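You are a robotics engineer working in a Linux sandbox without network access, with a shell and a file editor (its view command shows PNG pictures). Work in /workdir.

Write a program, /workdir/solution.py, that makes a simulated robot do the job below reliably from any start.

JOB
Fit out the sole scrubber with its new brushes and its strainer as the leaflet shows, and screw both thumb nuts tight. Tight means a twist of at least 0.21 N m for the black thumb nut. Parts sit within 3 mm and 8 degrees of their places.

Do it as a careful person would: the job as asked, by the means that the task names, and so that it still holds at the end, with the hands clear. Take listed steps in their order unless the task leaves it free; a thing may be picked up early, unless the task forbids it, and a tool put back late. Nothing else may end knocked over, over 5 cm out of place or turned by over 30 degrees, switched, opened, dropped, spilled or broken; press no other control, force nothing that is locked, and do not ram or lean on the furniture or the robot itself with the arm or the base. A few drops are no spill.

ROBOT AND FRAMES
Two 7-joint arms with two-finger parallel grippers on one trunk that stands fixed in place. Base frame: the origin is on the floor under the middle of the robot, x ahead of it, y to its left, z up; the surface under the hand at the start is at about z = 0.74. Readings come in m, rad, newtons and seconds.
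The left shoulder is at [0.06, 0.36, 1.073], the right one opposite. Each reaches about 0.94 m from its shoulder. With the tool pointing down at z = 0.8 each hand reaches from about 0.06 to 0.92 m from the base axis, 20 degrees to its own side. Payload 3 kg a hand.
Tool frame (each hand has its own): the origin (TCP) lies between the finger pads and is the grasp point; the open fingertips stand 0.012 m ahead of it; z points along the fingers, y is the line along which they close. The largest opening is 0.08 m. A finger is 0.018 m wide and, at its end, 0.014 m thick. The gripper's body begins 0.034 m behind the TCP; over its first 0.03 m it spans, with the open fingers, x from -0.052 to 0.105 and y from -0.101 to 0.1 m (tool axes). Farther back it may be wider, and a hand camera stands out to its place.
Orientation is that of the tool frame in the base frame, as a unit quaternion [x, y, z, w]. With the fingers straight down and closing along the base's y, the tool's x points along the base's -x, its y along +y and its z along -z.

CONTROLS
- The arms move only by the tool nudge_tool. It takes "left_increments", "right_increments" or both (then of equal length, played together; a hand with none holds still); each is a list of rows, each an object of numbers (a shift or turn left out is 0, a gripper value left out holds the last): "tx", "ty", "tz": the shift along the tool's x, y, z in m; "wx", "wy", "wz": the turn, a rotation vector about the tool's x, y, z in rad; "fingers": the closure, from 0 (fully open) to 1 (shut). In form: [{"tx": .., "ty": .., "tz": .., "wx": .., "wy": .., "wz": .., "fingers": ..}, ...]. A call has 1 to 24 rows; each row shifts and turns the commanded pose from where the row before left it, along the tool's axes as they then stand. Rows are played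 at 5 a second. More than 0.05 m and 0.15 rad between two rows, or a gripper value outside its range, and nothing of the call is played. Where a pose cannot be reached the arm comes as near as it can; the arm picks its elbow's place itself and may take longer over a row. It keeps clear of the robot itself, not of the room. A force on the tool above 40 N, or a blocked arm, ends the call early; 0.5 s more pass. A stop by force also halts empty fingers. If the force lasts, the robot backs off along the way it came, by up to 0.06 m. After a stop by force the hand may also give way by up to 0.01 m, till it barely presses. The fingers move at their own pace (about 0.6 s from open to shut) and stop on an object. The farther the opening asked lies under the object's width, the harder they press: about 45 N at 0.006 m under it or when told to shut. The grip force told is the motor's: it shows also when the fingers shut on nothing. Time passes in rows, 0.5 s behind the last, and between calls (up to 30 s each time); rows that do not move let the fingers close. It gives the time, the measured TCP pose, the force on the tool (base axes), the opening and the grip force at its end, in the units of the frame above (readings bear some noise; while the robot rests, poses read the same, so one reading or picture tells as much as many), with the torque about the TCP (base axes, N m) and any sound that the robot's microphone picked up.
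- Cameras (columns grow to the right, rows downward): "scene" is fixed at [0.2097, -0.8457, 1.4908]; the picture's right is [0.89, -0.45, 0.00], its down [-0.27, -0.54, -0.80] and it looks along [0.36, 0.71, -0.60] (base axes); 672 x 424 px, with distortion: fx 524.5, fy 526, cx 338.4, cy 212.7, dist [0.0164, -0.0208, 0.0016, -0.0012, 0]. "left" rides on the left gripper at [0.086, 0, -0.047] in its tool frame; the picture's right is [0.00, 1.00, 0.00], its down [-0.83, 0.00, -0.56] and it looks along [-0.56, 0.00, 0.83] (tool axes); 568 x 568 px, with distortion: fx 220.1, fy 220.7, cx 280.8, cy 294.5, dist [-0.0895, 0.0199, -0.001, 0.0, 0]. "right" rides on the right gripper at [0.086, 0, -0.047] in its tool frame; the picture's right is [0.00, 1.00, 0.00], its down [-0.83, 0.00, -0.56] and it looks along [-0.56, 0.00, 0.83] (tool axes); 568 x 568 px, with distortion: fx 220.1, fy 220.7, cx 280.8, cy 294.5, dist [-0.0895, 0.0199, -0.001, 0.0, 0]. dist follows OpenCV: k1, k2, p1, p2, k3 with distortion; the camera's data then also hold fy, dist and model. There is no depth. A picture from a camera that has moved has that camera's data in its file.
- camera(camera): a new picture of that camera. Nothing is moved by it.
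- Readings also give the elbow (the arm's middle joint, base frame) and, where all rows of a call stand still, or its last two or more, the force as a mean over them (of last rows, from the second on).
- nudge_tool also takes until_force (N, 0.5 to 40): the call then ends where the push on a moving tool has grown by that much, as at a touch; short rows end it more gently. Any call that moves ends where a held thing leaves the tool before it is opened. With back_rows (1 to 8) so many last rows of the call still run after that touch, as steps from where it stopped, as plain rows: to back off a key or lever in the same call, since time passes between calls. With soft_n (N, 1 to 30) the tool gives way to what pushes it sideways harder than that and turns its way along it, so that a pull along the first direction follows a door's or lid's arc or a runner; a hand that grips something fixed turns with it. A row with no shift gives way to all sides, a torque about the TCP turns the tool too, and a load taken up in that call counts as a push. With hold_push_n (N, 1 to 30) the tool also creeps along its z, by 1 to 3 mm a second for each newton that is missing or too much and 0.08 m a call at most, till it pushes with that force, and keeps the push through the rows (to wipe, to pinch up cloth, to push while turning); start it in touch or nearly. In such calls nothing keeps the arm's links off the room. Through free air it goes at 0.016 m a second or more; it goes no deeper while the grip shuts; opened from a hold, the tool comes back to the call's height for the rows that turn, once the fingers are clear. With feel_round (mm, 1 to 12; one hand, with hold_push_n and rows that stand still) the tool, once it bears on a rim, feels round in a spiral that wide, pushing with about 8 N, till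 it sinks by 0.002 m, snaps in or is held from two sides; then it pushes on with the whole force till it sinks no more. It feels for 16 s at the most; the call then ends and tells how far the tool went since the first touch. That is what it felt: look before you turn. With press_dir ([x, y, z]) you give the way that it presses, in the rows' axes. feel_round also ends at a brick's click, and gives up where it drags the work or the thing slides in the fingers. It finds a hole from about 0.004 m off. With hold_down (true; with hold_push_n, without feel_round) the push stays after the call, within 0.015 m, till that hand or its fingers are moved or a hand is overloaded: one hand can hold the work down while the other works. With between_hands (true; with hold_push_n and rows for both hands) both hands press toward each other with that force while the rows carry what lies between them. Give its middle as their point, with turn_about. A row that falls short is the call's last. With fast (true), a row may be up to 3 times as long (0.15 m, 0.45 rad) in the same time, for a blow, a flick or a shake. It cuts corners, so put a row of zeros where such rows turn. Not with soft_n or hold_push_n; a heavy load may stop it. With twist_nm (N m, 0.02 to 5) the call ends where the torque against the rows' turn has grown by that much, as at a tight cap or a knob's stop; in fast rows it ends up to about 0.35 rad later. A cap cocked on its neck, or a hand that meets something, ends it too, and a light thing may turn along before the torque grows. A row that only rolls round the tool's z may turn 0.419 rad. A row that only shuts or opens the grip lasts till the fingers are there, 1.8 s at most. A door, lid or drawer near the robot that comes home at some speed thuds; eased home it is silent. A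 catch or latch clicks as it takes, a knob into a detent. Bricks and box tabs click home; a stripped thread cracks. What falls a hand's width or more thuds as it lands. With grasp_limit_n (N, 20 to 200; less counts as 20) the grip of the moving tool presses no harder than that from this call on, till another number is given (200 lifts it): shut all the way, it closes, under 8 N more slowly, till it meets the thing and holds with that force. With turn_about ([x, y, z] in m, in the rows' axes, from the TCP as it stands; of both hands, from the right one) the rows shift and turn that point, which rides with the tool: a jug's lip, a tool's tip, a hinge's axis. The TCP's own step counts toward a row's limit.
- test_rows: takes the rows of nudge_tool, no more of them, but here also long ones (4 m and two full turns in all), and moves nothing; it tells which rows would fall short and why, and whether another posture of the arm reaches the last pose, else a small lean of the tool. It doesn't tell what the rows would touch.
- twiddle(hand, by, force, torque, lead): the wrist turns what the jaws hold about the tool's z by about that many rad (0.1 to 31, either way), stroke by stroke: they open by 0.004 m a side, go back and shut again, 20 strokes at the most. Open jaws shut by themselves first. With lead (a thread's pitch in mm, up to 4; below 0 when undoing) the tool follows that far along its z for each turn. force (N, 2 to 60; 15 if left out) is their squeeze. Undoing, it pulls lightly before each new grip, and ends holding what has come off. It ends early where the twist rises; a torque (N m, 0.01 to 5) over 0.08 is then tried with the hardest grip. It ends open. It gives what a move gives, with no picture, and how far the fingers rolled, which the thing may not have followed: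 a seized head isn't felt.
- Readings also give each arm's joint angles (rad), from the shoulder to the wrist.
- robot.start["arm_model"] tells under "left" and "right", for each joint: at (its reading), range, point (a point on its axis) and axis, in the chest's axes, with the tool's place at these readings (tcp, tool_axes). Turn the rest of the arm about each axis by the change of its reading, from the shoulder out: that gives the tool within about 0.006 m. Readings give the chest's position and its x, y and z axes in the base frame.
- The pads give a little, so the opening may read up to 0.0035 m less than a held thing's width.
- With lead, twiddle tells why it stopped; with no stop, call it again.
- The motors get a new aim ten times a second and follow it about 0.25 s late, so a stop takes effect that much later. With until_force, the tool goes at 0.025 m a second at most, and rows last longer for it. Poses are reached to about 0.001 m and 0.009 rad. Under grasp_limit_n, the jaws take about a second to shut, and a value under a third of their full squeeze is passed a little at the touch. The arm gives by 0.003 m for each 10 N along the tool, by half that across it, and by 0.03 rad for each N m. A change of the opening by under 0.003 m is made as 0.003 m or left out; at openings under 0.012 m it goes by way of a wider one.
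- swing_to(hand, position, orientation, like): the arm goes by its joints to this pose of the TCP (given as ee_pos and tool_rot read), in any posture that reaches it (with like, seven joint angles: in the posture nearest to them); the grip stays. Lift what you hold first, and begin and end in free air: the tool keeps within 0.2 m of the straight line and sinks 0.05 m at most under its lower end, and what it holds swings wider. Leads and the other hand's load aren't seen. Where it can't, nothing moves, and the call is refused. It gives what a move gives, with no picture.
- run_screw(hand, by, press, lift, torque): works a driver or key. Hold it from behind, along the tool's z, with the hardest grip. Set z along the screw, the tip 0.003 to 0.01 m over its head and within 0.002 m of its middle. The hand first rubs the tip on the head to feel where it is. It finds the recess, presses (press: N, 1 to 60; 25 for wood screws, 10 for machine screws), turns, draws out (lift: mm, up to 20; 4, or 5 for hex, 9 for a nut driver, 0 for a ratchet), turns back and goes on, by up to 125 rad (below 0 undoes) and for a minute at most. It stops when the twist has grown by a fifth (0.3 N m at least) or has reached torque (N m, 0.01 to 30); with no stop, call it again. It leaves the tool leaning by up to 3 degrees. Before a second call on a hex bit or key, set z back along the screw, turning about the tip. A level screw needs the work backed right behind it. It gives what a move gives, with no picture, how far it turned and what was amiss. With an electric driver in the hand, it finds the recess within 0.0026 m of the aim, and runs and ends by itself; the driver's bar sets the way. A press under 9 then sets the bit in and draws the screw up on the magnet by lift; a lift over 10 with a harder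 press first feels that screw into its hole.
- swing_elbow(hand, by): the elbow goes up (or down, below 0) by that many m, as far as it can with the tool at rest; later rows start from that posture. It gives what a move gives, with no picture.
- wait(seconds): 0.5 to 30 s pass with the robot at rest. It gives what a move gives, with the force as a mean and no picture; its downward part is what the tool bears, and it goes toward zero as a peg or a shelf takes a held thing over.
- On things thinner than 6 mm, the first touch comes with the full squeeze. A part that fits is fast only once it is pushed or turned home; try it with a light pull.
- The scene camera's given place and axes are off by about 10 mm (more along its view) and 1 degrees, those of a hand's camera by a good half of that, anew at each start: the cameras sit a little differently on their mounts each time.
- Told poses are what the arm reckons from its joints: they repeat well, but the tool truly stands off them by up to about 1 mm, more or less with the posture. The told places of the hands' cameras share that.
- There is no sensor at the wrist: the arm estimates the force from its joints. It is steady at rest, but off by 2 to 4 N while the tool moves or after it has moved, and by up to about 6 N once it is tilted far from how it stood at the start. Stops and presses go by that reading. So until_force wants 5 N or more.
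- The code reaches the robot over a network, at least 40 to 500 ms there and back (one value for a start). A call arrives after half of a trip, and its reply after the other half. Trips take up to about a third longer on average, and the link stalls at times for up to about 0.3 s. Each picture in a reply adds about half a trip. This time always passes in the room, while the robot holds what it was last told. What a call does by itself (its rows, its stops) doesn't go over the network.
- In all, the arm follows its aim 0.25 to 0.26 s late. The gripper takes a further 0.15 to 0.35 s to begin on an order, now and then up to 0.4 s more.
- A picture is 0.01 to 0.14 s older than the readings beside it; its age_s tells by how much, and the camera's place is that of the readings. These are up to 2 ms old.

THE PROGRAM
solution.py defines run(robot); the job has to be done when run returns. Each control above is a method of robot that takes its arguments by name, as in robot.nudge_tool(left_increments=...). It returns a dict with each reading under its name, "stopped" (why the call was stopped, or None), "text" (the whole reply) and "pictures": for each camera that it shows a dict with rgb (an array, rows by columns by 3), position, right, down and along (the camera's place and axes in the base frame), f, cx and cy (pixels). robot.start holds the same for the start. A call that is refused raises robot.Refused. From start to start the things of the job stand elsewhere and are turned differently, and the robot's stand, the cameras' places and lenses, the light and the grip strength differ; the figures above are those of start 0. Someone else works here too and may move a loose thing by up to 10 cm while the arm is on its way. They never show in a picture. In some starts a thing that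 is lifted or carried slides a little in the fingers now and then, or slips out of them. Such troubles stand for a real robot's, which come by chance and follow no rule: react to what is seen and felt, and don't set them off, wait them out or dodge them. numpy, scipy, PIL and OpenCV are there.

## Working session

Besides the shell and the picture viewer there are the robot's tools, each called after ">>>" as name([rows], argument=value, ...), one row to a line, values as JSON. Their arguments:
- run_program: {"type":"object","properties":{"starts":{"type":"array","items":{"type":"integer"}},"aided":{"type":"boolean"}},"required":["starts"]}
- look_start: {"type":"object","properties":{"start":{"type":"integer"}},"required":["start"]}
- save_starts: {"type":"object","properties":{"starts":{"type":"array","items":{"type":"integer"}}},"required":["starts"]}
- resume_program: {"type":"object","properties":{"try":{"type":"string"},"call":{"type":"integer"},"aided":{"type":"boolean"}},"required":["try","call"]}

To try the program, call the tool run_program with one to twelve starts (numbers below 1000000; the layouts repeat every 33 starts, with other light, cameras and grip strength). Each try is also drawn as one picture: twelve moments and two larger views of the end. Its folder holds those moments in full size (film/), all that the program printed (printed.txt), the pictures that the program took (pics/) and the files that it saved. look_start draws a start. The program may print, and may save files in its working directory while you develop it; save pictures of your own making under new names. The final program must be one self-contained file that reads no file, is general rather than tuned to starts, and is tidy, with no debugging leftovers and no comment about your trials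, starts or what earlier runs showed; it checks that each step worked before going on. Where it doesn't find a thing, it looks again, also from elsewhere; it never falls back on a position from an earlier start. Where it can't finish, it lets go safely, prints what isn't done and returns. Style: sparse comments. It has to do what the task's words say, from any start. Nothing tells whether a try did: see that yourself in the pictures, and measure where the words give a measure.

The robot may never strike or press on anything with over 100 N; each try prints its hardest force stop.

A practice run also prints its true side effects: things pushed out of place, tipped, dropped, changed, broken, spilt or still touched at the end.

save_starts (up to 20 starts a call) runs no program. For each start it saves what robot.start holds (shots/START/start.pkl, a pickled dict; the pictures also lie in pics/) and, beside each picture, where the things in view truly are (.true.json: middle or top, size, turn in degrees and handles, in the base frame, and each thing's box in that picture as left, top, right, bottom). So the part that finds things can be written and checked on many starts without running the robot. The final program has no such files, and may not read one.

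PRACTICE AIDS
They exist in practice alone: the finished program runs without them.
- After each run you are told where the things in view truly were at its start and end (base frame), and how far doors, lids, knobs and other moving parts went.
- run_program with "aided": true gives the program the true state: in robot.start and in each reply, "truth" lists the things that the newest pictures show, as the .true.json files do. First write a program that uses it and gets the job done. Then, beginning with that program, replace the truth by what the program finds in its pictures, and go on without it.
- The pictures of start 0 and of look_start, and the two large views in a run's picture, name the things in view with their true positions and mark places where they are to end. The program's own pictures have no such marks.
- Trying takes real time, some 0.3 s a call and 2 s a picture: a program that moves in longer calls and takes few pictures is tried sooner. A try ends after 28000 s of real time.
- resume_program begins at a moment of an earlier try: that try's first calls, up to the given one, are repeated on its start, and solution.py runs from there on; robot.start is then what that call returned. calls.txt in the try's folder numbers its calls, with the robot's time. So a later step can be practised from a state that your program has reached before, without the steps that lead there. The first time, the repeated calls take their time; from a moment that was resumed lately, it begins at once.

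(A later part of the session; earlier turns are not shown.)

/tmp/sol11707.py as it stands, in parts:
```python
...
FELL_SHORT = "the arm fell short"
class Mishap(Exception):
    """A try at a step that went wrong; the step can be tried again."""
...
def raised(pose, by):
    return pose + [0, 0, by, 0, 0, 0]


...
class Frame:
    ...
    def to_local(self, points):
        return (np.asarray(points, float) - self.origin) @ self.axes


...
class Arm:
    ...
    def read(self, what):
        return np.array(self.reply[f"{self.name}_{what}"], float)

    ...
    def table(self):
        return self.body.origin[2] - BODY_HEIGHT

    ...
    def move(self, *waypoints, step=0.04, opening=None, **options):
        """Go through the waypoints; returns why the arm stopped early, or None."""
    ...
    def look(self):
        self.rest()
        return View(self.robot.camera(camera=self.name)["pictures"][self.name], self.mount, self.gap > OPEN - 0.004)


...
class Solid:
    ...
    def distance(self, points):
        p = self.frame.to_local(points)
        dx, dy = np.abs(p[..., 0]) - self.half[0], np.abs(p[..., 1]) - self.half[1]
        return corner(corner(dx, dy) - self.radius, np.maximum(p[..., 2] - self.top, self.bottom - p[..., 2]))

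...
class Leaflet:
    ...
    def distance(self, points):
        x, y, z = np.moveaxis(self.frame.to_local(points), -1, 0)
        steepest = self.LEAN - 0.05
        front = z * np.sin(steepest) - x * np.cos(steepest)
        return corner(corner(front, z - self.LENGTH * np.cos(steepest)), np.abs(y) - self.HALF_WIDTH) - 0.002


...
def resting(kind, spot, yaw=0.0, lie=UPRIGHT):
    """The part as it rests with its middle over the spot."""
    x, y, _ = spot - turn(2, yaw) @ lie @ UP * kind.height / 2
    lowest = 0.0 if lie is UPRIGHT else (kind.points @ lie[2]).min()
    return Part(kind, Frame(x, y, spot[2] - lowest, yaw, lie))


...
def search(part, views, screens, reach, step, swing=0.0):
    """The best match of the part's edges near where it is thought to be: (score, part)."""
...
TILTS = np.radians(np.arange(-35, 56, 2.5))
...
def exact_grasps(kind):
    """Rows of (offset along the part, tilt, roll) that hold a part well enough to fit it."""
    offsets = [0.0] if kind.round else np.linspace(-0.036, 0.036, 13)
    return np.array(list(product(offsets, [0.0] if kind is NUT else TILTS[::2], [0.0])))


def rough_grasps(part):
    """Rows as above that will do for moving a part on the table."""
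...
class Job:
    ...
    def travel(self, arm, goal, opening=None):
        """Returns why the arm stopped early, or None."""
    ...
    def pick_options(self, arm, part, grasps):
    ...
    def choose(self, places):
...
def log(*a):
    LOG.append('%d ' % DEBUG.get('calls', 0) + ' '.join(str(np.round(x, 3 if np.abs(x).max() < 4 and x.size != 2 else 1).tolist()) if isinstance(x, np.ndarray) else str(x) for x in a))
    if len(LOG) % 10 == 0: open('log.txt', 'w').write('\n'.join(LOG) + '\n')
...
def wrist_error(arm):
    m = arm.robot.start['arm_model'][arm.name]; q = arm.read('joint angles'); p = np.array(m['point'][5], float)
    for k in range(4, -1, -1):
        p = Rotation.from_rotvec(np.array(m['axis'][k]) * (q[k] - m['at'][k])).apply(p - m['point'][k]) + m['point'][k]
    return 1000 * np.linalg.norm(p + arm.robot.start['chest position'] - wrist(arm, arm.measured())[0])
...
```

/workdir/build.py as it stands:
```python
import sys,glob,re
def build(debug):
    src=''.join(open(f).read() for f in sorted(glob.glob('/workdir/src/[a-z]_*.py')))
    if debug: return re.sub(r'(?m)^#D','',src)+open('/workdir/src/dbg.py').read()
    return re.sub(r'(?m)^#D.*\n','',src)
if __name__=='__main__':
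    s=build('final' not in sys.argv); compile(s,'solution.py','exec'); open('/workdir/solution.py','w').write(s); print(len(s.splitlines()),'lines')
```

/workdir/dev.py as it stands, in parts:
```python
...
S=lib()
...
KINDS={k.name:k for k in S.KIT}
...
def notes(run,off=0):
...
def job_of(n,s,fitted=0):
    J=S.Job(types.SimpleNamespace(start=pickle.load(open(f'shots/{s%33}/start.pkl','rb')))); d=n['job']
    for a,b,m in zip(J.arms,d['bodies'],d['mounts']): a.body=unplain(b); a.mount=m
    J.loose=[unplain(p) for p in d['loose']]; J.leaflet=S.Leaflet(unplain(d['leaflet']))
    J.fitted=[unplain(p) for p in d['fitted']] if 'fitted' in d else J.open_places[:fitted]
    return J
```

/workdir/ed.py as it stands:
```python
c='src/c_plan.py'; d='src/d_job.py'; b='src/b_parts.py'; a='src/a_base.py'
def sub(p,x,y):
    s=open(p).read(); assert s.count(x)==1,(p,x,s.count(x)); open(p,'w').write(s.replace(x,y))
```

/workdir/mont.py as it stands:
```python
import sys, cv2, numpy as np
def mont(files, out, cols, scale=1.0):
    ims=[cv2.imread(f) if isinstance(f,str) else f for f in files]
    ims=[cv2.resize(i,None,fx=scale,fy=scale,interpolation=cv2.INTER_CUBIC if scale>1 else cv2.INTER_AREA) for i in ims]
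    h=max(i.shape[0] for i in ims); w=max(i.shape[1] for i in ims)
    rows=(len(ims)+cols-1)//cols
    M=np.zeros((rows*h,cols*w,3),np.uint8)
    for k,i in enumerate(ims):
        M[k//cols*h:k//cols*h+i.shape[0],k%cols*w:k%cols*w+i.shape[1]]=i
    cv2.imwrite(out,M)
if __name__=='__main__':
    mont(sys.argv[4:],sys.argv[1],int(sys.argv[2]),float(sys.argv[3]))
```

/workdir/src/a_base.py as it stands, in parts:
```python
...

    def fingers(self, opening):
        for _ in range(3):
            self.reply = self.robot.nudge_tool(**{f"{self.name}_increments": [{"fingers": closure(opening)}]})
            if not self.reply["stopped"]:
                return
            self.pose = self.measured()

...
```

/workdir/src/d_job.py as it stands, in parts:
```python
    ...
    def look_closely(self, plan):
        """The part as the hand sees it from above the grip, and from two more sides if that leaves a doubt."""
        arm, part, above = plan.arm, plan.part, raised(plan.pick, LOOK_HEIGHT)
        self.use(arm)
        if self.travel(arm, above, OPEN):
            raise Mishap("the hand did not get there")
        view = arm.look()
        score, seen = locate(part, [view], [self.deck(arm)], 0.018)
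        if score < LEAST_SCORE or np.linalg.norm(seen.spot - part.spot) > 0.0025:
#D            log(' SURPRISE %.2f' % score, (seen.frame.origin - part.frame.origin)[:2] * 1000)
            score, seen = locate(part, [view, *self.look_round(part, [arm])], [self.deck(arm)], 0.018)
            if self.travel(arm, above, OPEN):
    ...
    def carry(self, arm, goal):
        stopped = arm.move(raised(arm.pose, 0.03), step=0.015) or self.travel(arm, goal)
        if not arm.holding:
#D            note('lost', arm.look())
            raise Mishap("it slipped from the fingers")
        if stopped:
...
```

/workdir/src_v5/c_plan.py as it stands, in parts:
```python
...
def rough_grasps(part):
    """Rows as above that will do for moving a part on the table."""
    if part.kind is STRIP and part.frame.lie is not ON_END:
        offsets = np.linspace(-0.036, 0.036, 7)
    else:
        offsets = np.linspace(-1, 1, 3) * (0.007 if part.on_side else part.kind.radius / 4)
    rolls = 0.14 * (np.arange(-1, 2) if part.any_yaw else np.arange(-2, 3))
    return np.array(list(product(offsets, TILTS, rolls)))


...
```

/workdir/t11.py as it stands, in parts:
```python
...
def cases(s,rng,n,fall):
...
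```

View /workdir/v/a.png

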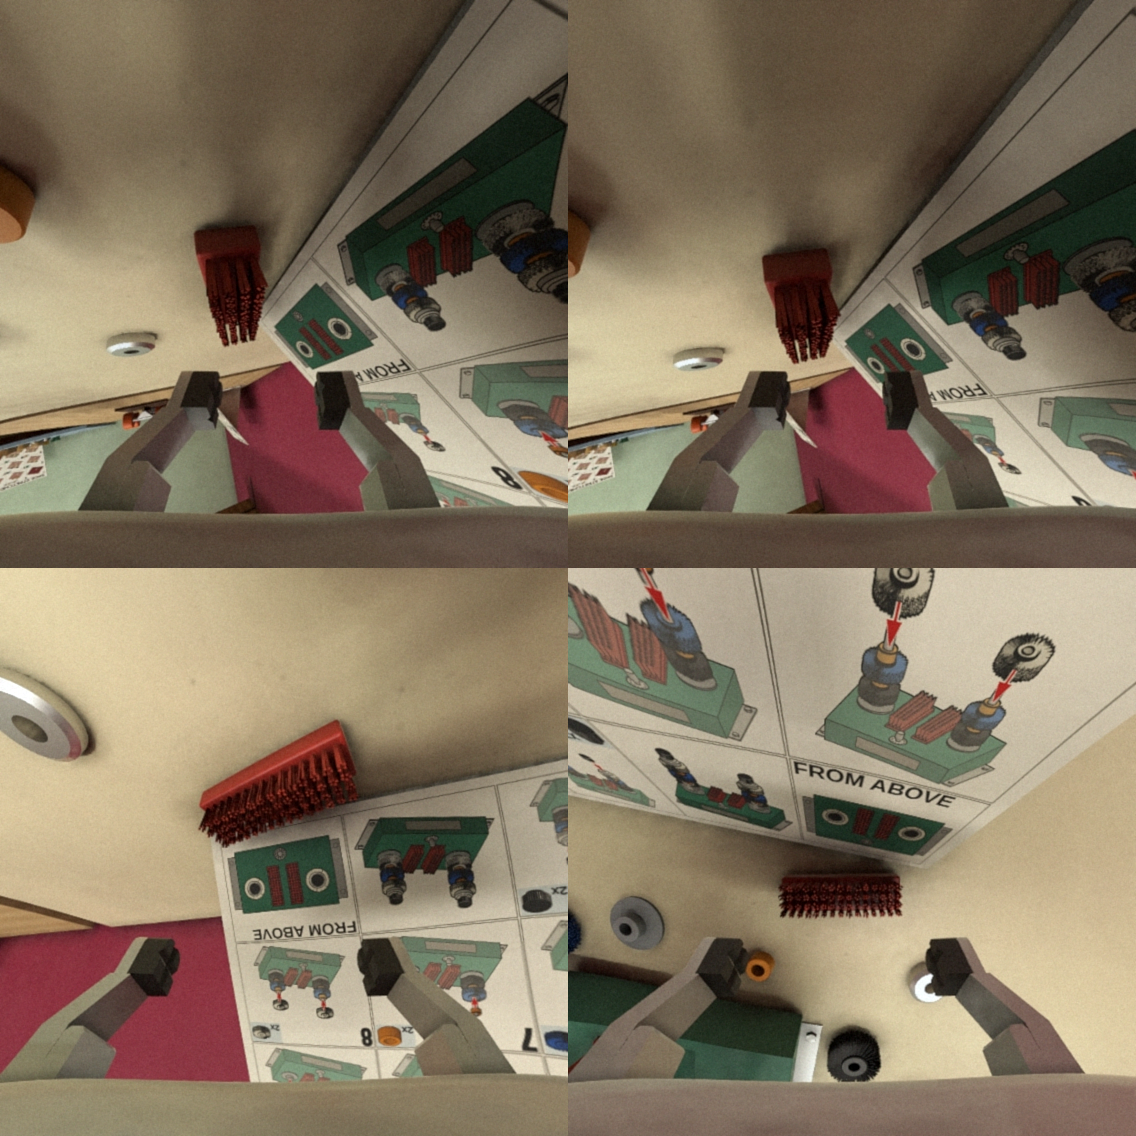

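View /workdir/runs/042_start189/film.png

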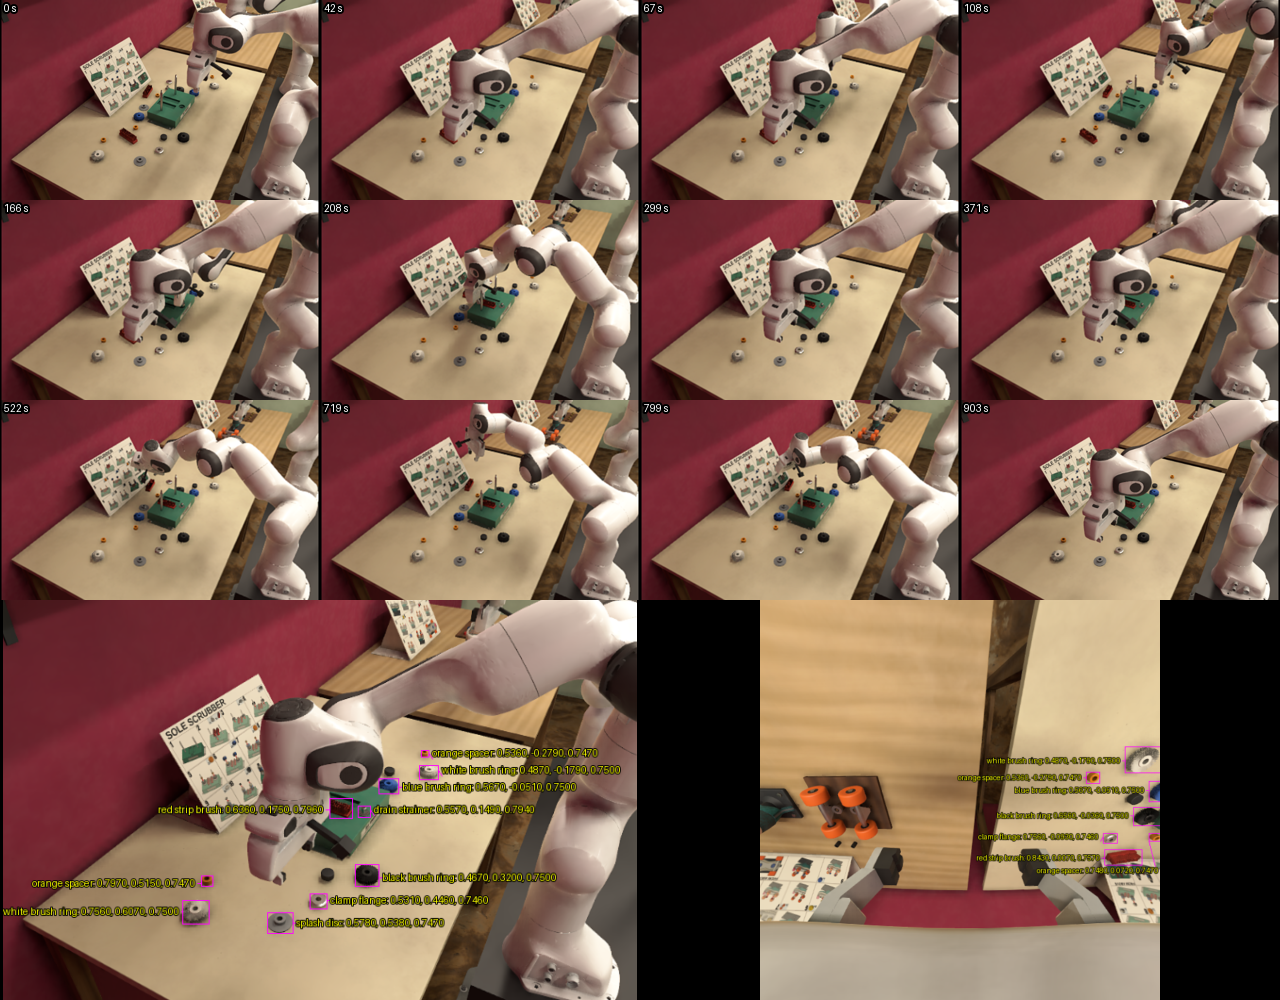

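```bash
cd /workdir && grep -c "arm was blocked" runs/0{28,29,30,31,35,38,40,41,42}_*/log.txt | grep -v ":0"; for r in $(grep -l "arm was blocked" runs/0{28,29,30,31,35,38,40,41,42}_*/log.txt); do echo == $r; grep -B3 "arm was blocked" $r | cut -c1-200 | head -8; done; python - <<'EOF'
import re,glob,numpy as np
W=[]
for f in glob.glob('/workdir/runs/0[34]*/log.txt'):
    for l in open(f):
        m=re.search(r' look .* q \[(.*)\] w (\d+)',l)
        if m: W.append(int(m.group(2)))
print(len(W),np.percentile(W,[50,90,95,99,100]))
EOF
```

```text
runs/029_start103/log.txt:11
runs/041_start177/log.txt:1
runs/042_start185/log.txt:1
runs/042_start189/log.txt:3
== runs/029_start103/log.txt
77 survey 19 of 19
77 strainer left 10.1 [0.807, 0.003, 0.767, -0.873, -0.611, 0.0] [0.557, 0.049, 0.805, -0.175, -0.611, 0.0] Place
80  look 0.40 [0.0, -0.9] q [0.1, 1.0, 0.5, 1.4, -0.2, 0.3, -0.5] w 53
82   STOP stopped in row 10 (left hand): the arm was blocked (hand on something outside); the commanded pose is now the measured one
--
162 survey 19 of 19
162 strainer left 10.2 [0.807, 0.002, 0.767, -0.873, -0.611, 0.0] [0.557, 0.049, 0.805, -0.175, -0.611, 0.0] Place
166  look 0.42 [-0.4, 0.5] q [0.2, 1.0, 0.3, 1.3, 0.1, 0.3, -0.7] w 38
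== runs/041_start177/log.txt
146  SURPRISE 0.28 [3.1, 0.4]
155  look 0.24 [3.3, 0.6] q [0.2, 1.1, 0.2, 0.8, -0.2, 1.2, 0.6] w 6
160  gap -1.5 [1.451, -0.971, 3.743] 23.1
165   STOP stopped in row 10 (left hand): the arm was blocked (forearm on something outside); the commanded pose is now the measured one
== runs/042_start185/log.txt
500  seated 0.35 0.26
500 blue ring left 9.4 [0.846, 0.033, 0.764, -0.873, -0.524, -0.14] [0.74, 0.21, 0.764, 0.175, -0.524, 0.0] STAGE
504  look 0.32 [-0.9, 1.2] q [0.0, 1.2, 0.6, 1.0, -0.2, 0.7, -0.6] w 31
507   STOP stopped in row 1 (left hand): the arm was blocked (forearm on something outside); the commanded pose is now the measured one
== runs/042_start189/log.txt
182 survey 17 of 17
182 red strip brush left 25.7 [0.826, 0.044, 0.774, -1.376, -0.524, 0.28] [0.712, -0.217, 0.772, -0.698, -0.524, 0.0] STAGE
186  look 0.44 [-0.2, -0.0] q [-0.1, 1.1, 0.6, 1.3, -0.4, 0.4, -0.9] w 58
188   STOP stopped in row 15 (left hand): the arm was blocked (forearm on something outside); the commanded pose is now the measured one
--
236 survey 17 of 17
236 red strip brush left 30.5 [0.827, 0.044, 0.774, -1.38, -0.524, 0.28] [0.712, -0.217, 0.772, -0.698, -0.524, 0.0] STAGE
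240  look 0.45 [-0.5, -0.2] q [0.1, 1.0, 0.4, 1.3, -0.0, 0.4, -1.1] w 39
1666 [ 9. 25. 30. 42. 93.]
```

```bash
cd /workdir && cat e5.py | head -60; ls; grep -n "swing_elbow" -r *.py src* | head
```

```text
_carry_out, _carry = Job.carry_out, Job.carry
def carry_out(self, plan):
    DEBUG['plan'] = plan; _carry_out(self, plan)
    if len(self.fitted) >= DEBUG.get('until', 99): raise Trouble('enough')
def carry(self, arm, goal):
    rng = DEBUG.setdefault('rng', np.random.default_rng(int(self.robot.start['left_ee_pos'][0] * 1e4) + SEED)); plan = DEBUG['plan']
    first = DEBUG.setdefault('first', int(rng.choice([0, 1, 2, 3, 4, 5, 7])))
    if plan.place and len(self.fitted) >= first and len(self.fitted) not in DEBUG.setdefault('dropped', set()):
        DEBUG['dropped'].add(len(self.fitted)); DEBUG.setdefault('until', first + 3)
        before = goal.copy(); way = rng.choice([0, 0.02, 0.04, 0.06, 0.08]); before[:2] += unit(plan.pick[:2] - goal[:2]) * way
        _carry(self, arm, before); arm.fingers(OPEN); log('TIPPED', plan.part.kind.name); print('drop', plan.part.kind.name, way)
        raise Mishap('injected')
    _carry(self, arm, goal)
Job.carry_out, Job.carry = carry_out, carry
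SEED = 0
TRIES = 4
a1.py
a2.py
a3.py
a4.py
a5.py
a6.py
build.py
cal0.py
cal1.npy
dev.py
e2.py
e3.py
e4.py
e5.py
ed.py
ev.py
ev2.py
ev3.py
geo.py
lay.pkl
lay.py
leaf.py
lib0.py
m1.npy
m2.py
mkexp.py
mkres.py
mont.py
p1.py
p2.py
p3.py
p4.py
p5.py
pics
q.py
rect.py
runs
shots
sim.py
solution.py
src
src_v2
src_v3
src_v4
src_v5
st.py
start0
t1.py
t10.py
t11.py
t12.py
t13.py
t14.py
t15.py
t16.py
t17.py
t18.py
t2.py
t20.py
t21.py
t22.py
t23.py
t24.py
t25.py
t26.py
t27.py
t28.py
t3.py
t30.py
t31.py
t32.py
t33.py
t34.py
t35.py
t36.py
t37.py
t38.py
t4.py
t40.py
t41.py
t42.py
t43.py
t5.py
t6.py
t7.py
t8.py
t9.py
v
```

```bash
cd /workdir && cat mkres.py; cat sim.py | head -40; cat t11.py | head -30
```

```text
# experiment that goes on with the job from a moment of an earlier try:  mkres.py RUN NFITTED_EXPR BODY
from dev import *
from build import build
run=sys.argv[1]; s=int(run.split('start')[1]); n=[n for n in notes(run) if n['label']=='survey'][0]; J=job_of(n,s)
L=lambda x:np.asarray(x,float).tolist()
code='''
def run(robot):
    robot = Spy(robot); job = Job(robot)
    for arm, body, mount, home, q in zip(job.arms, %r, %r, %r, %r):
        arm.body, arm.mount, arm.home, arm.home_joints = Frame(*body), np.array(mount), np.array(home), np.array(q)
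    job.leaflet = Leaflet(Frame(*%r)); P = job.open_places; job.fitted = %s
    try:
%s
    except Exception:
        import traceback; print(traceback.format_exc()[-600:])
    for arm in job.arms: job.park(arm)
    robot.finish()
'''%([L([*a.body.origin,a.body.yaw]) for a in J.arms],[L(a.mount) for a in J.arms],[L(a.home) for a in J.arms],[L(a.home_joints) for a in J.arms],L([*J.leaflet.frame.origin,J.leaflet.frame.yaw]),sys.argv[2],'\n'.join('        '+l for l in sys.argv[3].split('\\n')))
s=build(True)+code; compile(s,'x','exec'); open('solution.py','w').write(s)
# dry-run the planner on surveyed layouts
from dev import *
import types,time
def mkjob(s,loose,leaf,bodies):
    J=S.Job(types.SimpleNamespace(start=pickle.load(open(f'shots/{s%33}/start.pkl','rb'))))
    for a,b in zip(J.arms,bodies): a.body=b
    J.loose=loose; J.leaflet=leaf; return J
def dry(J,s,verbose=False):
    out=[];t0=time.time();tmax=0
    for places in S.steps():
        n=0
        while places:
            t=time.time()
            try: p=J.choose(places)
            except S.Mishap: p=None
            tmax=max(tmax,time.time()-t); n+=1
            if p is None or n>6:
                q=[q for q in J.loose if q.kind is places[0].kind]; out.append('FAIL %s %s'%(places[0].kind.name,[x.frame.origin[:2] for x in q]))
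                if q: J.loose.remove(q[0])
                J.fitted.append(places.pop()); continue
            st=p.place is None
            if verbose or st or p.cost>(18 if p.part.kind is S.STRIP else 12): out.append('%s%s %s c%.0f y%.0f t%.0f r%.0f'%('STAGE '*st,p.part.kind.name,p.arm.name[0],p.cost,*np.degrees(p.pick[3:6]))+(' %s %s'%(p.pick[:3],p.put) if verbose else ''))
            if st: J.loose.remove(p.part); J.loose.append(p.laid)
            else: places.remove(p.place); J.loose.remove(p.part); J.fitted.append(p.place)
    print(s,'t%.0f/%.0f'%(time.time()-t0,tmax),('\n  ' if verbose else '; ').join(out))
if __name__=='__main__':
  for s in map(int,sys.argv[1:]):
    D=data(f'runs/008_start{s}'); V=[v for n in('left','right') for v in D[n]['survey']]
    B=[S.Frame(*D[n]['body']) for n in('left','right')]; L=S.find_leaflet(V,B[1])
    dry(mkjob(s,S.find_parts(V,S.KIT,(),S.Solid(0,-0.05,0,S.BODY_HALF,B[1]),L),L,B),s,s==3)
# pick feasibility of nominal / moved / fallen parts on all layouts
from dev import *
import types,time
from itertools import product
LAY=pickle.load(open('lay.pkl','rb'))
def job(s):
    J=S.Job(types.SimpleNamespace(start=pickle.load(open(f'shots/{s}/start.pkl','rb'))))
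    body=S.Frame(*LAY[s][0],0)
    for a in J.arms:a.body=body
    J.loose=[S.Part(NM[t['name']] if t['name'] in NM else S.NUT,S.Frame(*t['centre'][:2],0.74,np.radians(t['yaw']-90))) for t in truth(s)]
    J.leaflet=S.Leaflet(S.Frame(*(LAY[s][1]+np.array([0.008,0,0,0]))))
    return J
def free(J,part,but):
    pts=part.frame.to_world(part.kind.points)
    return min(o.distance(pts).min() for o in J.obstacles(J.arms[0],but))>0.001 and pts[:,0].min()>0.32
def cases(s,rng,n,fall):
    J=job(s)
    for places in S.steps():
        for place in places:
            ps=[p for p in J.loose if p.kind is place.kind]
            if ps:
                p=ps[rng.integers(len(ps))]
                for k in range(n):
                    for _ in range(20):
                        a=rng.uniform(0,6.28); r=rng.uniform(0.02,0.1) if not fall else abs(rng.normal(0,0.07))
                        lie=([S.UPRIGHT]+p.kind.falls)[rng.integers(len(p.kind.falls)+1)] if fall else S.UPRIGHT
                        q=S.resting(p.kind,p.frame.origin+[r*np.cos(a),r*np.sin(a),0],rng.uniform(0,6.28) if fall else p.frame.yaw,lie)
                        if free(J,q,p): break
                    else: continue
                    J.loose.remove(p); J.loose.append(q); yield J,q,place; J.loose.remove(q); J.loose.append(p)
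```

```bash
cd /workdir && sed -n 30,70p t11.py; nproc
```

```text
                    J.loose.remove(p); J.loose.append(q); yield J,q,place; J.loose.remove(q); J.loose.append(p)
                J.loose.remove(p)
            J.fitted.append(place)
def feasible(J,q,G,alone=False):
    keep=J.loose
    if alone: J.loose=[q]
    r=any(np.isfinite(J.pick_options(a,q,G)[1]).any() for a in J.arms)
    J.loose=keep; return r
if __name__=='__main__':
  for fall in(0,1):
    rng=np.random.default_rng(fall); C=np.zeros(5,int); bad=[]
    for s in range(33):
        for J,q,place in cases(s,rng,1,fall):
            C[0]+=1
            G=S.grasps_for(q.kind,S.TILTS)
            if feasible(J,q,G): continue
            C[1]+=1
            if feasible(J,q,G,True): continue
            C[2]+=1
            G2=np.concatenate([G+[0,0,np.radians(r)] for r in(-15,-8,8,15)])
            if feasible(J,q,G2,True): continue
            C[3]+=1
            b=J.arms[0].body.to_local(q.middle)
            bad.append('%d %s%s w%.2f,%.2f b%.2f,%.2f leaf%.0f'%(s,q.kind.name,'' if q.upright else '*',*q.middle[:2],*b[:2],J.leaflet.distance(q.middle)*1000))
    print(fall,C); print('; '.join(bad))
2
```

```bash
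cd /workdir && cat > u1.py <<'EOF'
# how often can moved / fallen parts not be reached?
from t11 import *
fall=int(sys.argv[1]); rng=np.random.default_rng(fall+10); C=np.zeros(4,int); bad=[]
def best(J,q,G):
    keep=J.loose; J.loose=[q]
    r=min(J.pick_options(a,q,G)[1].min() for a in J.arms); J.loose=keep; return r
for s in range(33):
    for J,q,place in cases(s,rng,2,fall):
        C[0]+=1
        if q.upright and best(J,q,S.exact_grasps(q.kind))<20: continue
        C[1]+=1
        G=S.rough_grasps(q); c=best(J,q,G)
        if c<40: continue
        C[2]+=1
        G2=np.array(list(product(np.unique(G[:,0]),np.radians(np.arange(-50,56,5)),0.14*np.arange(-4,5))))
        c2=best(J,q,G2); C[3]+=c2>60
        b=J.arms[0].body.to_local(q.middle)
        bad.append('%d %s%s w%.2f,%.2f b%.2f,%.2f leaf%.0f c%.0f>%.0f'%(s,q.kind.name,'' if q.upright else '*%d'%np.degrees(np.arccos(q.frame.lie[2,2])),*q.middle[:2],*b[:2],J.leaflet.distance(q.middle)*1000,c,c2))
print(fall,C); print('\n'.join(bad))
EOF
(python u1.py 0 > v/u0.txt &  python u1.py 1 > v/u1.txt; wait); cat v/u0.txt v/u1.txt
```

```text
0 [1056   12    6    3]
0 red strip brush w0.82,-0.04 b0.15,-0.04 leaf80 cinf>inf
0 red strip brush w0.83,-0.07 b0.17,-0.07 leaf66 cinf>inf
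0 black ring w0.92,-0.27 b0.26,-0.27 leaf33 cinf>9
20 blue ring w0.90,0.02 b0.23,0.07 leaf40 cinf>inf
21 red strip brush w0.84,0.11 b0.22,0.16 leaf38 cinf>21
28 spacer w0.95,0.38 b0.33,0.33 leaf101 cinf>22
1 [1056  572   22   10]
1 clamp flange*89 w0.90,-0.42 b0.28,-0.27 leaf71 cinf>19
7 black ring*89 w0.50,-0.08 b-0.11,-0.03 leaf312 cinf>23
9 clamp flange*89 w0.99,-0.41 b0.37,-0.36 leaf72 cinf>inf
9 clamp flange*89 w0.90,-0.39 b0.29,-0.34 leaf58 cinf>14
12 spacer*89 w0.51,0.12 b-0.10,-0.03 leaf319 cinf>45
12 white ring*89 w0.95,-0.25 b0.33,-0.40 leaf176 cinf>15
14 black ring*89 w0.91,-0.09 b0.30,-0.24 leaf25 cinf>inf
14 black ring*89 w0.88,-0.10 b0.27,-0.25 leaf39 cinf>26
15 spacer*89 w0.72,0.07 b0.10,0.02 leaf134 cinf>inf
17 black ring w0.98,0.36 b0.37,0.26 leaf50 cinf>inf
19 white ring w0.94,-0.21 b0.32,-0.26 leaf52 cinf>16
19 white ring w0.97,0.34 b0.36,0.29 leaf73 cinf>inf
21 spacer w0.98,0.28 b0.36,0.33 leaf71 cinf>inf
24 red strip brush w0.84,0.01 b0.23,-0.14 leaf38 cinf>17
25 spacer*89 w0.76,-0.00 b0.15,0.05 leaf78 cinf>inf
31 red strip brush*94 w0.95,-0.24 b0.33,-0.29 leaf128 cinf>23
31 spacer w0.83,-0.00 b0.22,-0.05 leaf30 cinf>11
31 spacer w0.84,-0.02 b0.23,-0.07 leaf20 cinf>10
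31 spacer*89 w0.96,-0.23 b0.35,-0.28 leaf119 cinf>inf
32 red strip brush*94 w0.77,0.22 b0.16,0.12 leaf57 cinf>inf
32 blue ring w0.99,0.41 b0.38,0.31 leaf98 cinf>inf
32 spacer*89 w0.52,-0.03 b-0.10,-0.13 leaf310 cinf>30
```

```bash
cd /workdir && cat > u2.py <<'EOF'
from t11 import *
fall=int(sys.argv[1]); rng=np.random.default_rng(fall+10); bad=[]
def best(J,q,G):
    keep=J.loose; J.loose=[q]
    r=min(J.pick_options(a,q,G)[1].min() for a in J.arms); J.loose=keep; return r
for s in range(33):
    for J,q,place in cases(s,rng,2,fall):
        if q.upright and best(J,q,S.exact_grasps(q.kind))<20: continue
        G=S.rough_grasps(q); c=best(J,q,G)
        if c<40: continue
        O=np.unique(G[:,0]); R=np.unique(G[:,2]); T=np.radians(np.arange(-50,56,2.5))
        V=[product(O,T,R),product(O,S.TILTS,0.14*np.arange(-3,4)),product(O,S.TILTS,0.14*np.arange(-4,5)),product(O,T,0.14*np.arange(-3,4)),product(O,T,0.14*np.arange(-4,5))]
        print(s,q.kind.name,q.upright,q.middle[:2],np.round([best(J,q,np.array(list(g))) for g in V]),flush=True)
EOF
(python u2.py 0 > v/u0.txt &  python u2.py 1 > v/u1.txt; wait); cat v/u0.txt v/u1.txt
```

```text
0 red strip brush True [ 0.817 -0.036] [inf inf inf inf inf]
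0 red strip brush True [ 0.83 -0.07] [inf inf inf inf inf]
0 black ring True [ 0.922 -0.266] [inf  9.  9.  9.  9.]
20 blue ring True [0.899 0.017] [inf inf inf inf inf]
21 red strip brush True [0.84  0.111] [inf 21. 21. 21. 21.]
28 spacer True [0.949 0.377] [inf 18. 18. 18. 18.]
1 clamp flange False [ 0.898 -0.42 ] [inf 19. 19. 19. 19.]
7 black ring False [ 0.503 -0.077] [inf 34. 23. 34. 23.]
9 clamp flange False [ 0.986 -0.406] [inf inf inf inf inf]
9 clamp flange False [ 0.9   -0.393] [inf 13. 13. 13. 13.]
12 spacer False [0.513 0.118] [inf inf 41. inf 41.]
12 white ring False [ 0.947 -0.249] [12. 16. 16. 12. 12.]
14 black ring False [ 0.911 -0.086] [inf inf inf inf inf]
14 black ring False [ 0.883 -0.101] [inf inf 26. inf 26.]
15 spacer False [0.716 0.068] [inf inf inf inf inf]
17 black ring True [0.981 0.357] [inf inf inf inf inf]
19 white ring True [ 0.939 -0.213] [inf 16. 16. 16. 16.]
19 white ring True [0.971 0.335] [inf inf inf inf inf]
21 spacer True [0.979 0.281] [inf inf inf inf inf]
24 red strip brush True [0.841 0.014] [inf 17. 17. 17. 17.]
25 spacer False [ 0.761 -0.003] [inf inf inf inf inf]
31 red strip brush False [ 0.949 -0.241] [inf inf 23. inf 23.]
31 spacer True [ 0.833 -0.001] [inf  9.  9.  9.  9.]
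31 spacer True [ 0.844 -0.02 ] [inf 10. 10. 10. 10.]
31 spacer False [ 0.964 -0.232] [inf inf inf inf inf]
32 red strip brush False [0.771 0.217] [inf inf inf inf inf]
32 blue ring True [0.991 0.406] [inf inf inf inf inf]
32 spacer False [ 0.52  -0.029] [inf 30. 30. 30. 30.]
```

```bash
cd /workdir && python - <<'EOF'
from ed import *
sub(c,'''    """Rows as above that will do for moving a part on the table."""
''','''    """Rows as above that will do for moving a part on the table; a roll has to leave both fingers on it."""
''')
sub(c,'''    rolls = 0.14 * (np.arange(-1, 2) if part.any_yaw else np.arange(-2, 3))
    return np.array(list(product(offsets, TILTS, rolls)))
''','''    most = (2 * (part.middle - part.spot)[2] - 0.0055) / (part.width + 0.02)
    rolls = [roll for roll in 0.14 * np.arange(-4, 5) if abs(np.sin(roll)) < max(most, 0.15)]
    return np.array(list(product(offsets, TILTS, rolls)))
''')
sub(a,'''    def fingers(self, opening):''','''    def raise_elbow(self):
        self.reply = self.robot.swing_elbow(hand=self.name, by=0.3)
#D        log('  elbow', self.reply['text'][:300].replace('\\n', ' | '), wrist_error(self))

    def fingers(self, opening):''')
sub(d,'''            raise Mishap("the hand did not get there")
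        view = arm.look()
''','''            raise Mishap("the hand did not get there")
        if np.hypot(*plan.pick[4:]) > 0.3:
#D            log('  before', wrist_error(arm), arm.read('elbow'))
            arm.raise_elbow()
        view = arm.look()
''')
sub(d,'''        stopped = arm.move(raised(arm.pose, 0.03), step=0.015) or self.travel(arm, goal)
''','''        stopped = arm.move(raised(arm.pose, 0.03), step=0.015)
        if stopped in (None, FELL_SHORT):
            stopped = self.travel(arm, goal)
''')
EOF
cat > u3.py <<'EOF'
from dev import *
for k in KINDS.values():
    print(k.name,[ (int(np.degrees(np.arccos(l[2,2]))), round(S.rough_grasps(S.resting(k,np.array([.6,0,.74]),0,l))[:,2].max(),2)) for l in [S.UPRIGHT,*k.falls]+[S.ON_END]*(k is S.STRIP)])
for n in [m for m in notes('042_start189') if m['label']=='survey'][1:]:
    J=job_of(n,189)
    try: p=J.choose([q for q in J.open_places if q.kind is S.STRIP]); print(n['call'],p.arm.name,p.cost,p.pick,p.put)
    except S.Mishap as e: print(e)
EOF
python u3.py; python mkres.py 042_start189 "P[:2]" "job.upset.add(STRIP); job.survey(); job.fit(P[1:3])"
```

```text
strainer [(0, np.float64(0.56)), (89, np.float64(0.42)), (115, np.float64(0.28)), (180, np.float64(0.42))]
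red strip brush [(0, np.float64(0.56)), (94, np.float64(0.42)), (94, np.float64(0.42)), (180, np.float64(0.56)), (94, np.float64(0.56))]
splash disc [(0, np.float64(0.14)), (180, np.float64(0.14))]
black ring [(0, np.float64(0.14)), (89, np.float64(0.56))]
spacer [(0, np.float64(0.14)), (89, np.float64(0.42))]
blue ring [(0, np.float64(0.14)), (89, np.float64(0.56))]
white ring [(0, np.float64(0.14)), (89, np.float64(0.56))]
clamp flange [(0, np.float64(0.14)), (89, np.float64(0.56)), (180, np.float64(0.14))]
thumb nut [(0, np.float64(0.14)), (89, np.float64(0.42)), (180, np.float64(0.14))]
182 right 18.69440305552784 [ 0.84  -0.027  0.773  1.766  0.218 -0.42 ] [ 0.734 -0.24   0.772  0.     0.218  0.   ]
236 left 18.921145992756756 [ 0.836 -0.003  0.771 -1.38  -0.044  0.42 ] [ 0.422 -0.002  0.77  -0.175 -0.044  0.   ]
290 right 18.678764745932046 [ 0.84  -0.027  0.773  1.762  0.218 -0.42 ] [ 0.734 -0.24   0.772  0.     0.218  0.   ]
344 left 19.30239265334877 [ 0.835  0.008  0.771 -1.409  0.044  0.42 ] [ 0.41   0.     0.77  -0.175  0.044  0.   ]
406 right 23.319792594498207 [ 0.842  0.006  0.773  1.794  0.131 -0.56 ] [ 0.77  -0.24   0.772  0.     0.131  0.   ]
454 right 23.266216306630557 [ 0.844 -0.005  0.772  1.772  0.044 -0.56 ] [ 0.758 -0.24   0.771  0.     0.044  0.   ]
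500 right 23.35596387841559 [ 0.842  0.007  0.773  1.794  0.131 -0.56 ] [ 0.77  -0.24   0.772  0.     0.131  0.   ]
```

>>> resume_program(try="042_start189", call=360)

```text
start 189: the program ran to its end; ended at 1628 s after 523 calls; force stops 0; side effects: none; picture: runs/043_start189/film.png
truly, at the start (base frame, m): splash disc middle [0.578, 0.538, 0.747], turned 144.0 degrees; black brush ring middle [0.467, 0.32, 0.75], turned 128.0 degrees; orange spacer middle [0.709, 0.369, 0.747], turned -131.0 degrees; blue brush ring middle [0.739, 0.291, 0.75], turned 174.0 degrees; orange spacer middle [0.797, 0.515, 0.747], turned 28.0 degrees; white brush ring middle [0.756, 0.607, 0.75], turned 76.0 degrees; clamp flange middle [0.531, 0.446, 0.746], turned -139.0 degrees; red strip brush middle [0.704, 0.442, 0.757], turned 77.0 degrees; splash disc middle [0.763, 0.203, 0.747], turned 99.0 degrees; black brush ring middle [0.656, -0.036, 0.75], turned 15.0 degrees; orange spacer middle [0.536, -0.279, 0.747], turned -178.0 degrees; blue brush ring middle [0.567, -0.051, 0.75], turned -94.0 degrees; orange spacer middle [0.748, 0.072, 0.747], turned 125.0 degrees; white brush ring middle [0.487, -0.179, 0.75], turned -168.0 degrees; clamp flange middle [0.756, -0.093, 0.746], turned 55.0 degrees; red strip brush middle [0.815, 0.073, 0.757], turned -170.0 degrees
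truly, at the end (base frame, m): splash disc middle [0.578, 0.538, 0.747], turned 144.0 degrees; black brush ring middle [0.467, 0.32, 0.75], turned 128.0 degrees; blue brush ring middle [0.739, 0.291, 0.75], turned 174.0 degrees; orange spacer middle [0.797, 0.515, 0.747], turned 28.0 degrees; white brush ring middle [0.756, 0.607, 0.75], turned 76.0 degrees; clamp flange middle [0.531, 0.446, 0.746], turned -139.0 degrees; red strip brush middle [0.636, 0.175, 0.796], turned 91.0 degrees; splash disc middle [0.763, 0.203, 0.747], turned 99.0 degrees; black brush ring middle [0.656, -0.036, 0.75], turned 15.0 degrees; orange spacer middle [0.536, -0.279, 0.747], turned -178.0 degrees; blue brush ring middle [0.567, -0.051, 0.75], turned -94.0 degrees; orange spacer middle [0.748, 0.072, 0.747], turned 125.0 degrees; white brush ring middle [0.487, -0.179, 0.75], turned -168.0 degrees; clamp flange middle [0.756, -0.093, 0.746], turned 55.0 degrees; red strip brush middle [0.851, 0.012, 0.757], turned -173.0 degrees; drain strainer middle [0.557, 0.149, 0.794], turned -66.0 degrees
Traceback (most recent call last):
  File "solution.py", line 1485, in run
    job.upset.add(STRIP); job.survey(); job.fit(P[1:3])
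                                        ~~~~~~~^^^^^^^^
  File "solution.py", line 1412, in fit
    raise Trouble(f"a {kind.name} could not be fitted: {mishap}") from None
<run_path>.Trouble: a red strip brush could not be fitted: something is in the hand's way
```

```bash
cd /workdir && grep -v "0:0.00" runs/043_start189/log.txt | cut -c1-420 | head -50
```

```text
38   unwind [0.531, -0.25, -1.045, 2.288, -0.257, 1.0, -0.363]
47  inspect red strip brush [842.0, 6.5, 740.1] 0:0.33 true []
47 survey 17 of 17
47 red strip brush right 23.3 [0.842, 0.006, 0.773, 1.793, 0.131, -0.56] [0.77, -0.24, 0.772, 0.0, 0.131, 0.0] STAGE
50   before 42.42514172294113 [0.31, -0.155, 1.121]
51   elbow time_s: 742.1 | left_ee_pos: [0.4798, 0.6194, 1.0392] | left_tool_rot: [0.0, 1.0, 0.0, -0.002] | left_contact_force: [0.7, 0.0, 1.1] | left_wrist_torque: [-0.01, 0.05, -0.06] | left_finger_gap: 0.08 | left_grasp_force: 0.0 | left_joint angles: [-0.044, -0.138, -0.497, 2.295, -0.084, 0.974, -0.49] | left_elbow: [0.0 28.596538665217594
53  look 0.60 [2.2, 1.1] q [-2.4, -1.1, 2.7, 1.1, 0.1, 0.5, -1.3] w 27
55   STOP stopped in row 5 (right hand): the arm was blocked (forearm on something outside); the commanded pose is now the measured one
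55  DESCENT [0.7, -0.8, 77.4, 0.4, 1.0, 0.7] [0.9, 0.5, 0.2]
57  MISHAP something is in the hand's way
57   unwind [-2.367, -1.236, 2.588, 0.991, 0.342, 0.51, -1.386]
104  inspect red strip brush [841.9, 6.7, 740.1] 0:0.34 true []
104 survey 17 of 17
104 red strip brush right 24.5 [0.847, -0.017, 0.772, 1.793, 0.044, -0.56] [0.746, -0.24, 0.771, 0.0, 0.044, 0.0] STAGE
107   before 3.7577622585044863 [0.355, -0.247, 1.155]
108   elbow time_s: 846.3 | left_ee_pos: [0.48, 0.6202, 1.0398] | left_tool_rot: [-0.001, 1.0, -0.003, -0.002] | left_contact_force: [3.0, -0.5, -0.9] | left_wrist_torque: [-0.04, 0.37, 0.09] | left_finger_gap: 0.08 | left_grasp_force: 0.0 | left_joint angles: [0.15, -0.157, -0.688, 2.293, -0.117, 0.979, -0.464] | left_elbow:  3.626043733330577
110  look 0.58 [2.3, 0.1] q [0.3, 1.1, 0.1, 1.1, -0.5, 0.5, -1.0] w 4
112  DESCENT [0.1, 0.1, 24.8, 1.2, 1.3, -0.3] [0.9, 0.0, -0.3]
115  MISHAP something is in the hand's way
159  inspect red strip brush [842.8, 7.2, 739.8] 0:0.36 true []
159 survey 17 of 17
159 red strip brush right 25.6 [0.845, -0.005, 0.774, 1.786, 0.349, -0.56] [0.76, -0.234, 0.773, -0.524, 0.349, 0.0] STAGE
163   before 3.191420392548496 [0.349, -0.219, 1.132]
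164   elbow time_s: 949.4 | left_ee_pos: [0.4809, 0.6203, 1.039] | left_tool_rot: [0.001, 1.0, -0.002, -0.001] | left_contact_force: [2.1, -0.4, 1.3] | left_wrist_torque: [0.01, 0.23, 0.05] | left_finger_gap: 0.08 | left_grasp_force: 0.1 | left_joint angles: [-0.239, -0.124, -0.309, 2.293, -0.044, 0.97, -0.524] | left_elbow: [ 3.1307424842680085
166  look 0.57 [1.8, 0.9] q [0.4, 1.1, 0.1, 0.9, -0.8, 0.7, -0.9] w 3
168  DESCENT [1.5, 0.1, 24.9, -1.8, 3.6, -0.0] [0.1, 1.1, -0.6]
171  MISHAP something is in the hand's way
216  inspect red strip brush [843.8, 8.4, 739.8] 0:0.36 true []
216 survey 17 of 17
216 red strip brush right 29.2 [0.839, 0.032, 0.774, 1.776, -0.436, -0.56] [0.794, -0.24, 0.773, 0.0, -0.436, 0.0] STAGE
220   before 38.89371164041149 [0.364, -0.26, 1.138]
221   elbow time_s: 1054.5 | left_ee_pos: [0.4798, 0.6202, 1.0382] | left_tool_rot: [0.002, 1.0, -0.002, 0.001] | left_contact_force: [2.1, -0.7, 0.4] | left_wrist_torque: [0.06, 0.17, 0.14] | left_finger_gap: 0.08 | left_grasp_force: 0.0 | left_joint angles: [-0.508, -0.12, -0.047, 2.299, -0.002, 0.965, -0.557] | left_elbow:  23.68506397301954
223  look 0.52 [2.1, -0.4] q [0.3, 1.1, 0.2, 1.1, 0.3, 0.3, -1.5] w 24
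225  DESCENT [0.2, -0.0, 23.5, -5.2, 1.0, 3.5] [0.0, 0.0, 1.5]
228  MISHAP something is in the hand's way
273  inspect red strip brush [844.2, 8.5, 739.8] 0:0.37 true []
273 survey 17 of 17
273 red strip brush right 30.3 [0.851, -0.027, 0.774, 1.773, 0.262, -0.56] [0.734, -0.24, 0.773, 0.0, 0.262, 0.0] STAGE
275   unwind [0.621, -0.29, -1.129, 2.283, -0.311, 1.009, -0.325]
279   before 2.885418357781979 [0.352, -0.235, 1.148]
280   elbow time_s: 1166.0 | left_ee_pos: [0.4811, 0.6202, 1.0395] | left_tool_rot: [-0.002, 1.0, -0.003, -0.001] | left_contact_force: [1.1, -0.9, -0.5] | left_wrist_torque: [0.15, 0.09, 0.12] | left_finger_gap: 0.08 | left_grasp_force: 0.0 | left_joint angles: [-0.243, -0.126, -0.305, 2.293, -0.04, 0.972, -0.52] | left_elbow 2.885418357781987
282  look 0.52 [2.0, 0.1] q [0.4, 1.1, 0.1, 1.0, -0.7, 0.6, -0.9] w 3
284  DESCENT [-0.5, -0.1, 23.9, -4.3, 2.3, 1.8] [-0.1, 0.8, -1.7]
287  MISHAP something is in the hand's way
331  inspect red strip brush [845.7, 9.6, 739.8] 0:0.36 true []
331 survey 17 of 17
331 red strip brush right 33.1 [0.839, 0.045, 0.774, 1.755, -0.48, -0.56] [0.806, -0.24, 0.774, 0.0, -0.48, 0.0] STAGE
335   before 46.20391466943885 [0.368, -0.263, 1.125]
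336   elbow time_s: 1270.8 | left_ee_pos: [0.4804, 0.6198, 1.0396] | left_tool_rot: [0.002, 1.0, -0.001, -0.003] | left_contact_force: [1.6, -0.7, -0.1] | left_wrist_torque: [-0.14, 0.25, -0.02] | left_finger_gap: 0.08 | left_grasp_force: 0.0 | left_joint angles: [-0.211, -0.126, -0.333, 2.292, -0.051, 0.976, -0.517] | left_el 33.772807125250566
338  look 0.43 [2.3, -0.0] q [0.3, 1.1, 0.3, 1.1, 0.1, 0.3, -1.4] w 33
```

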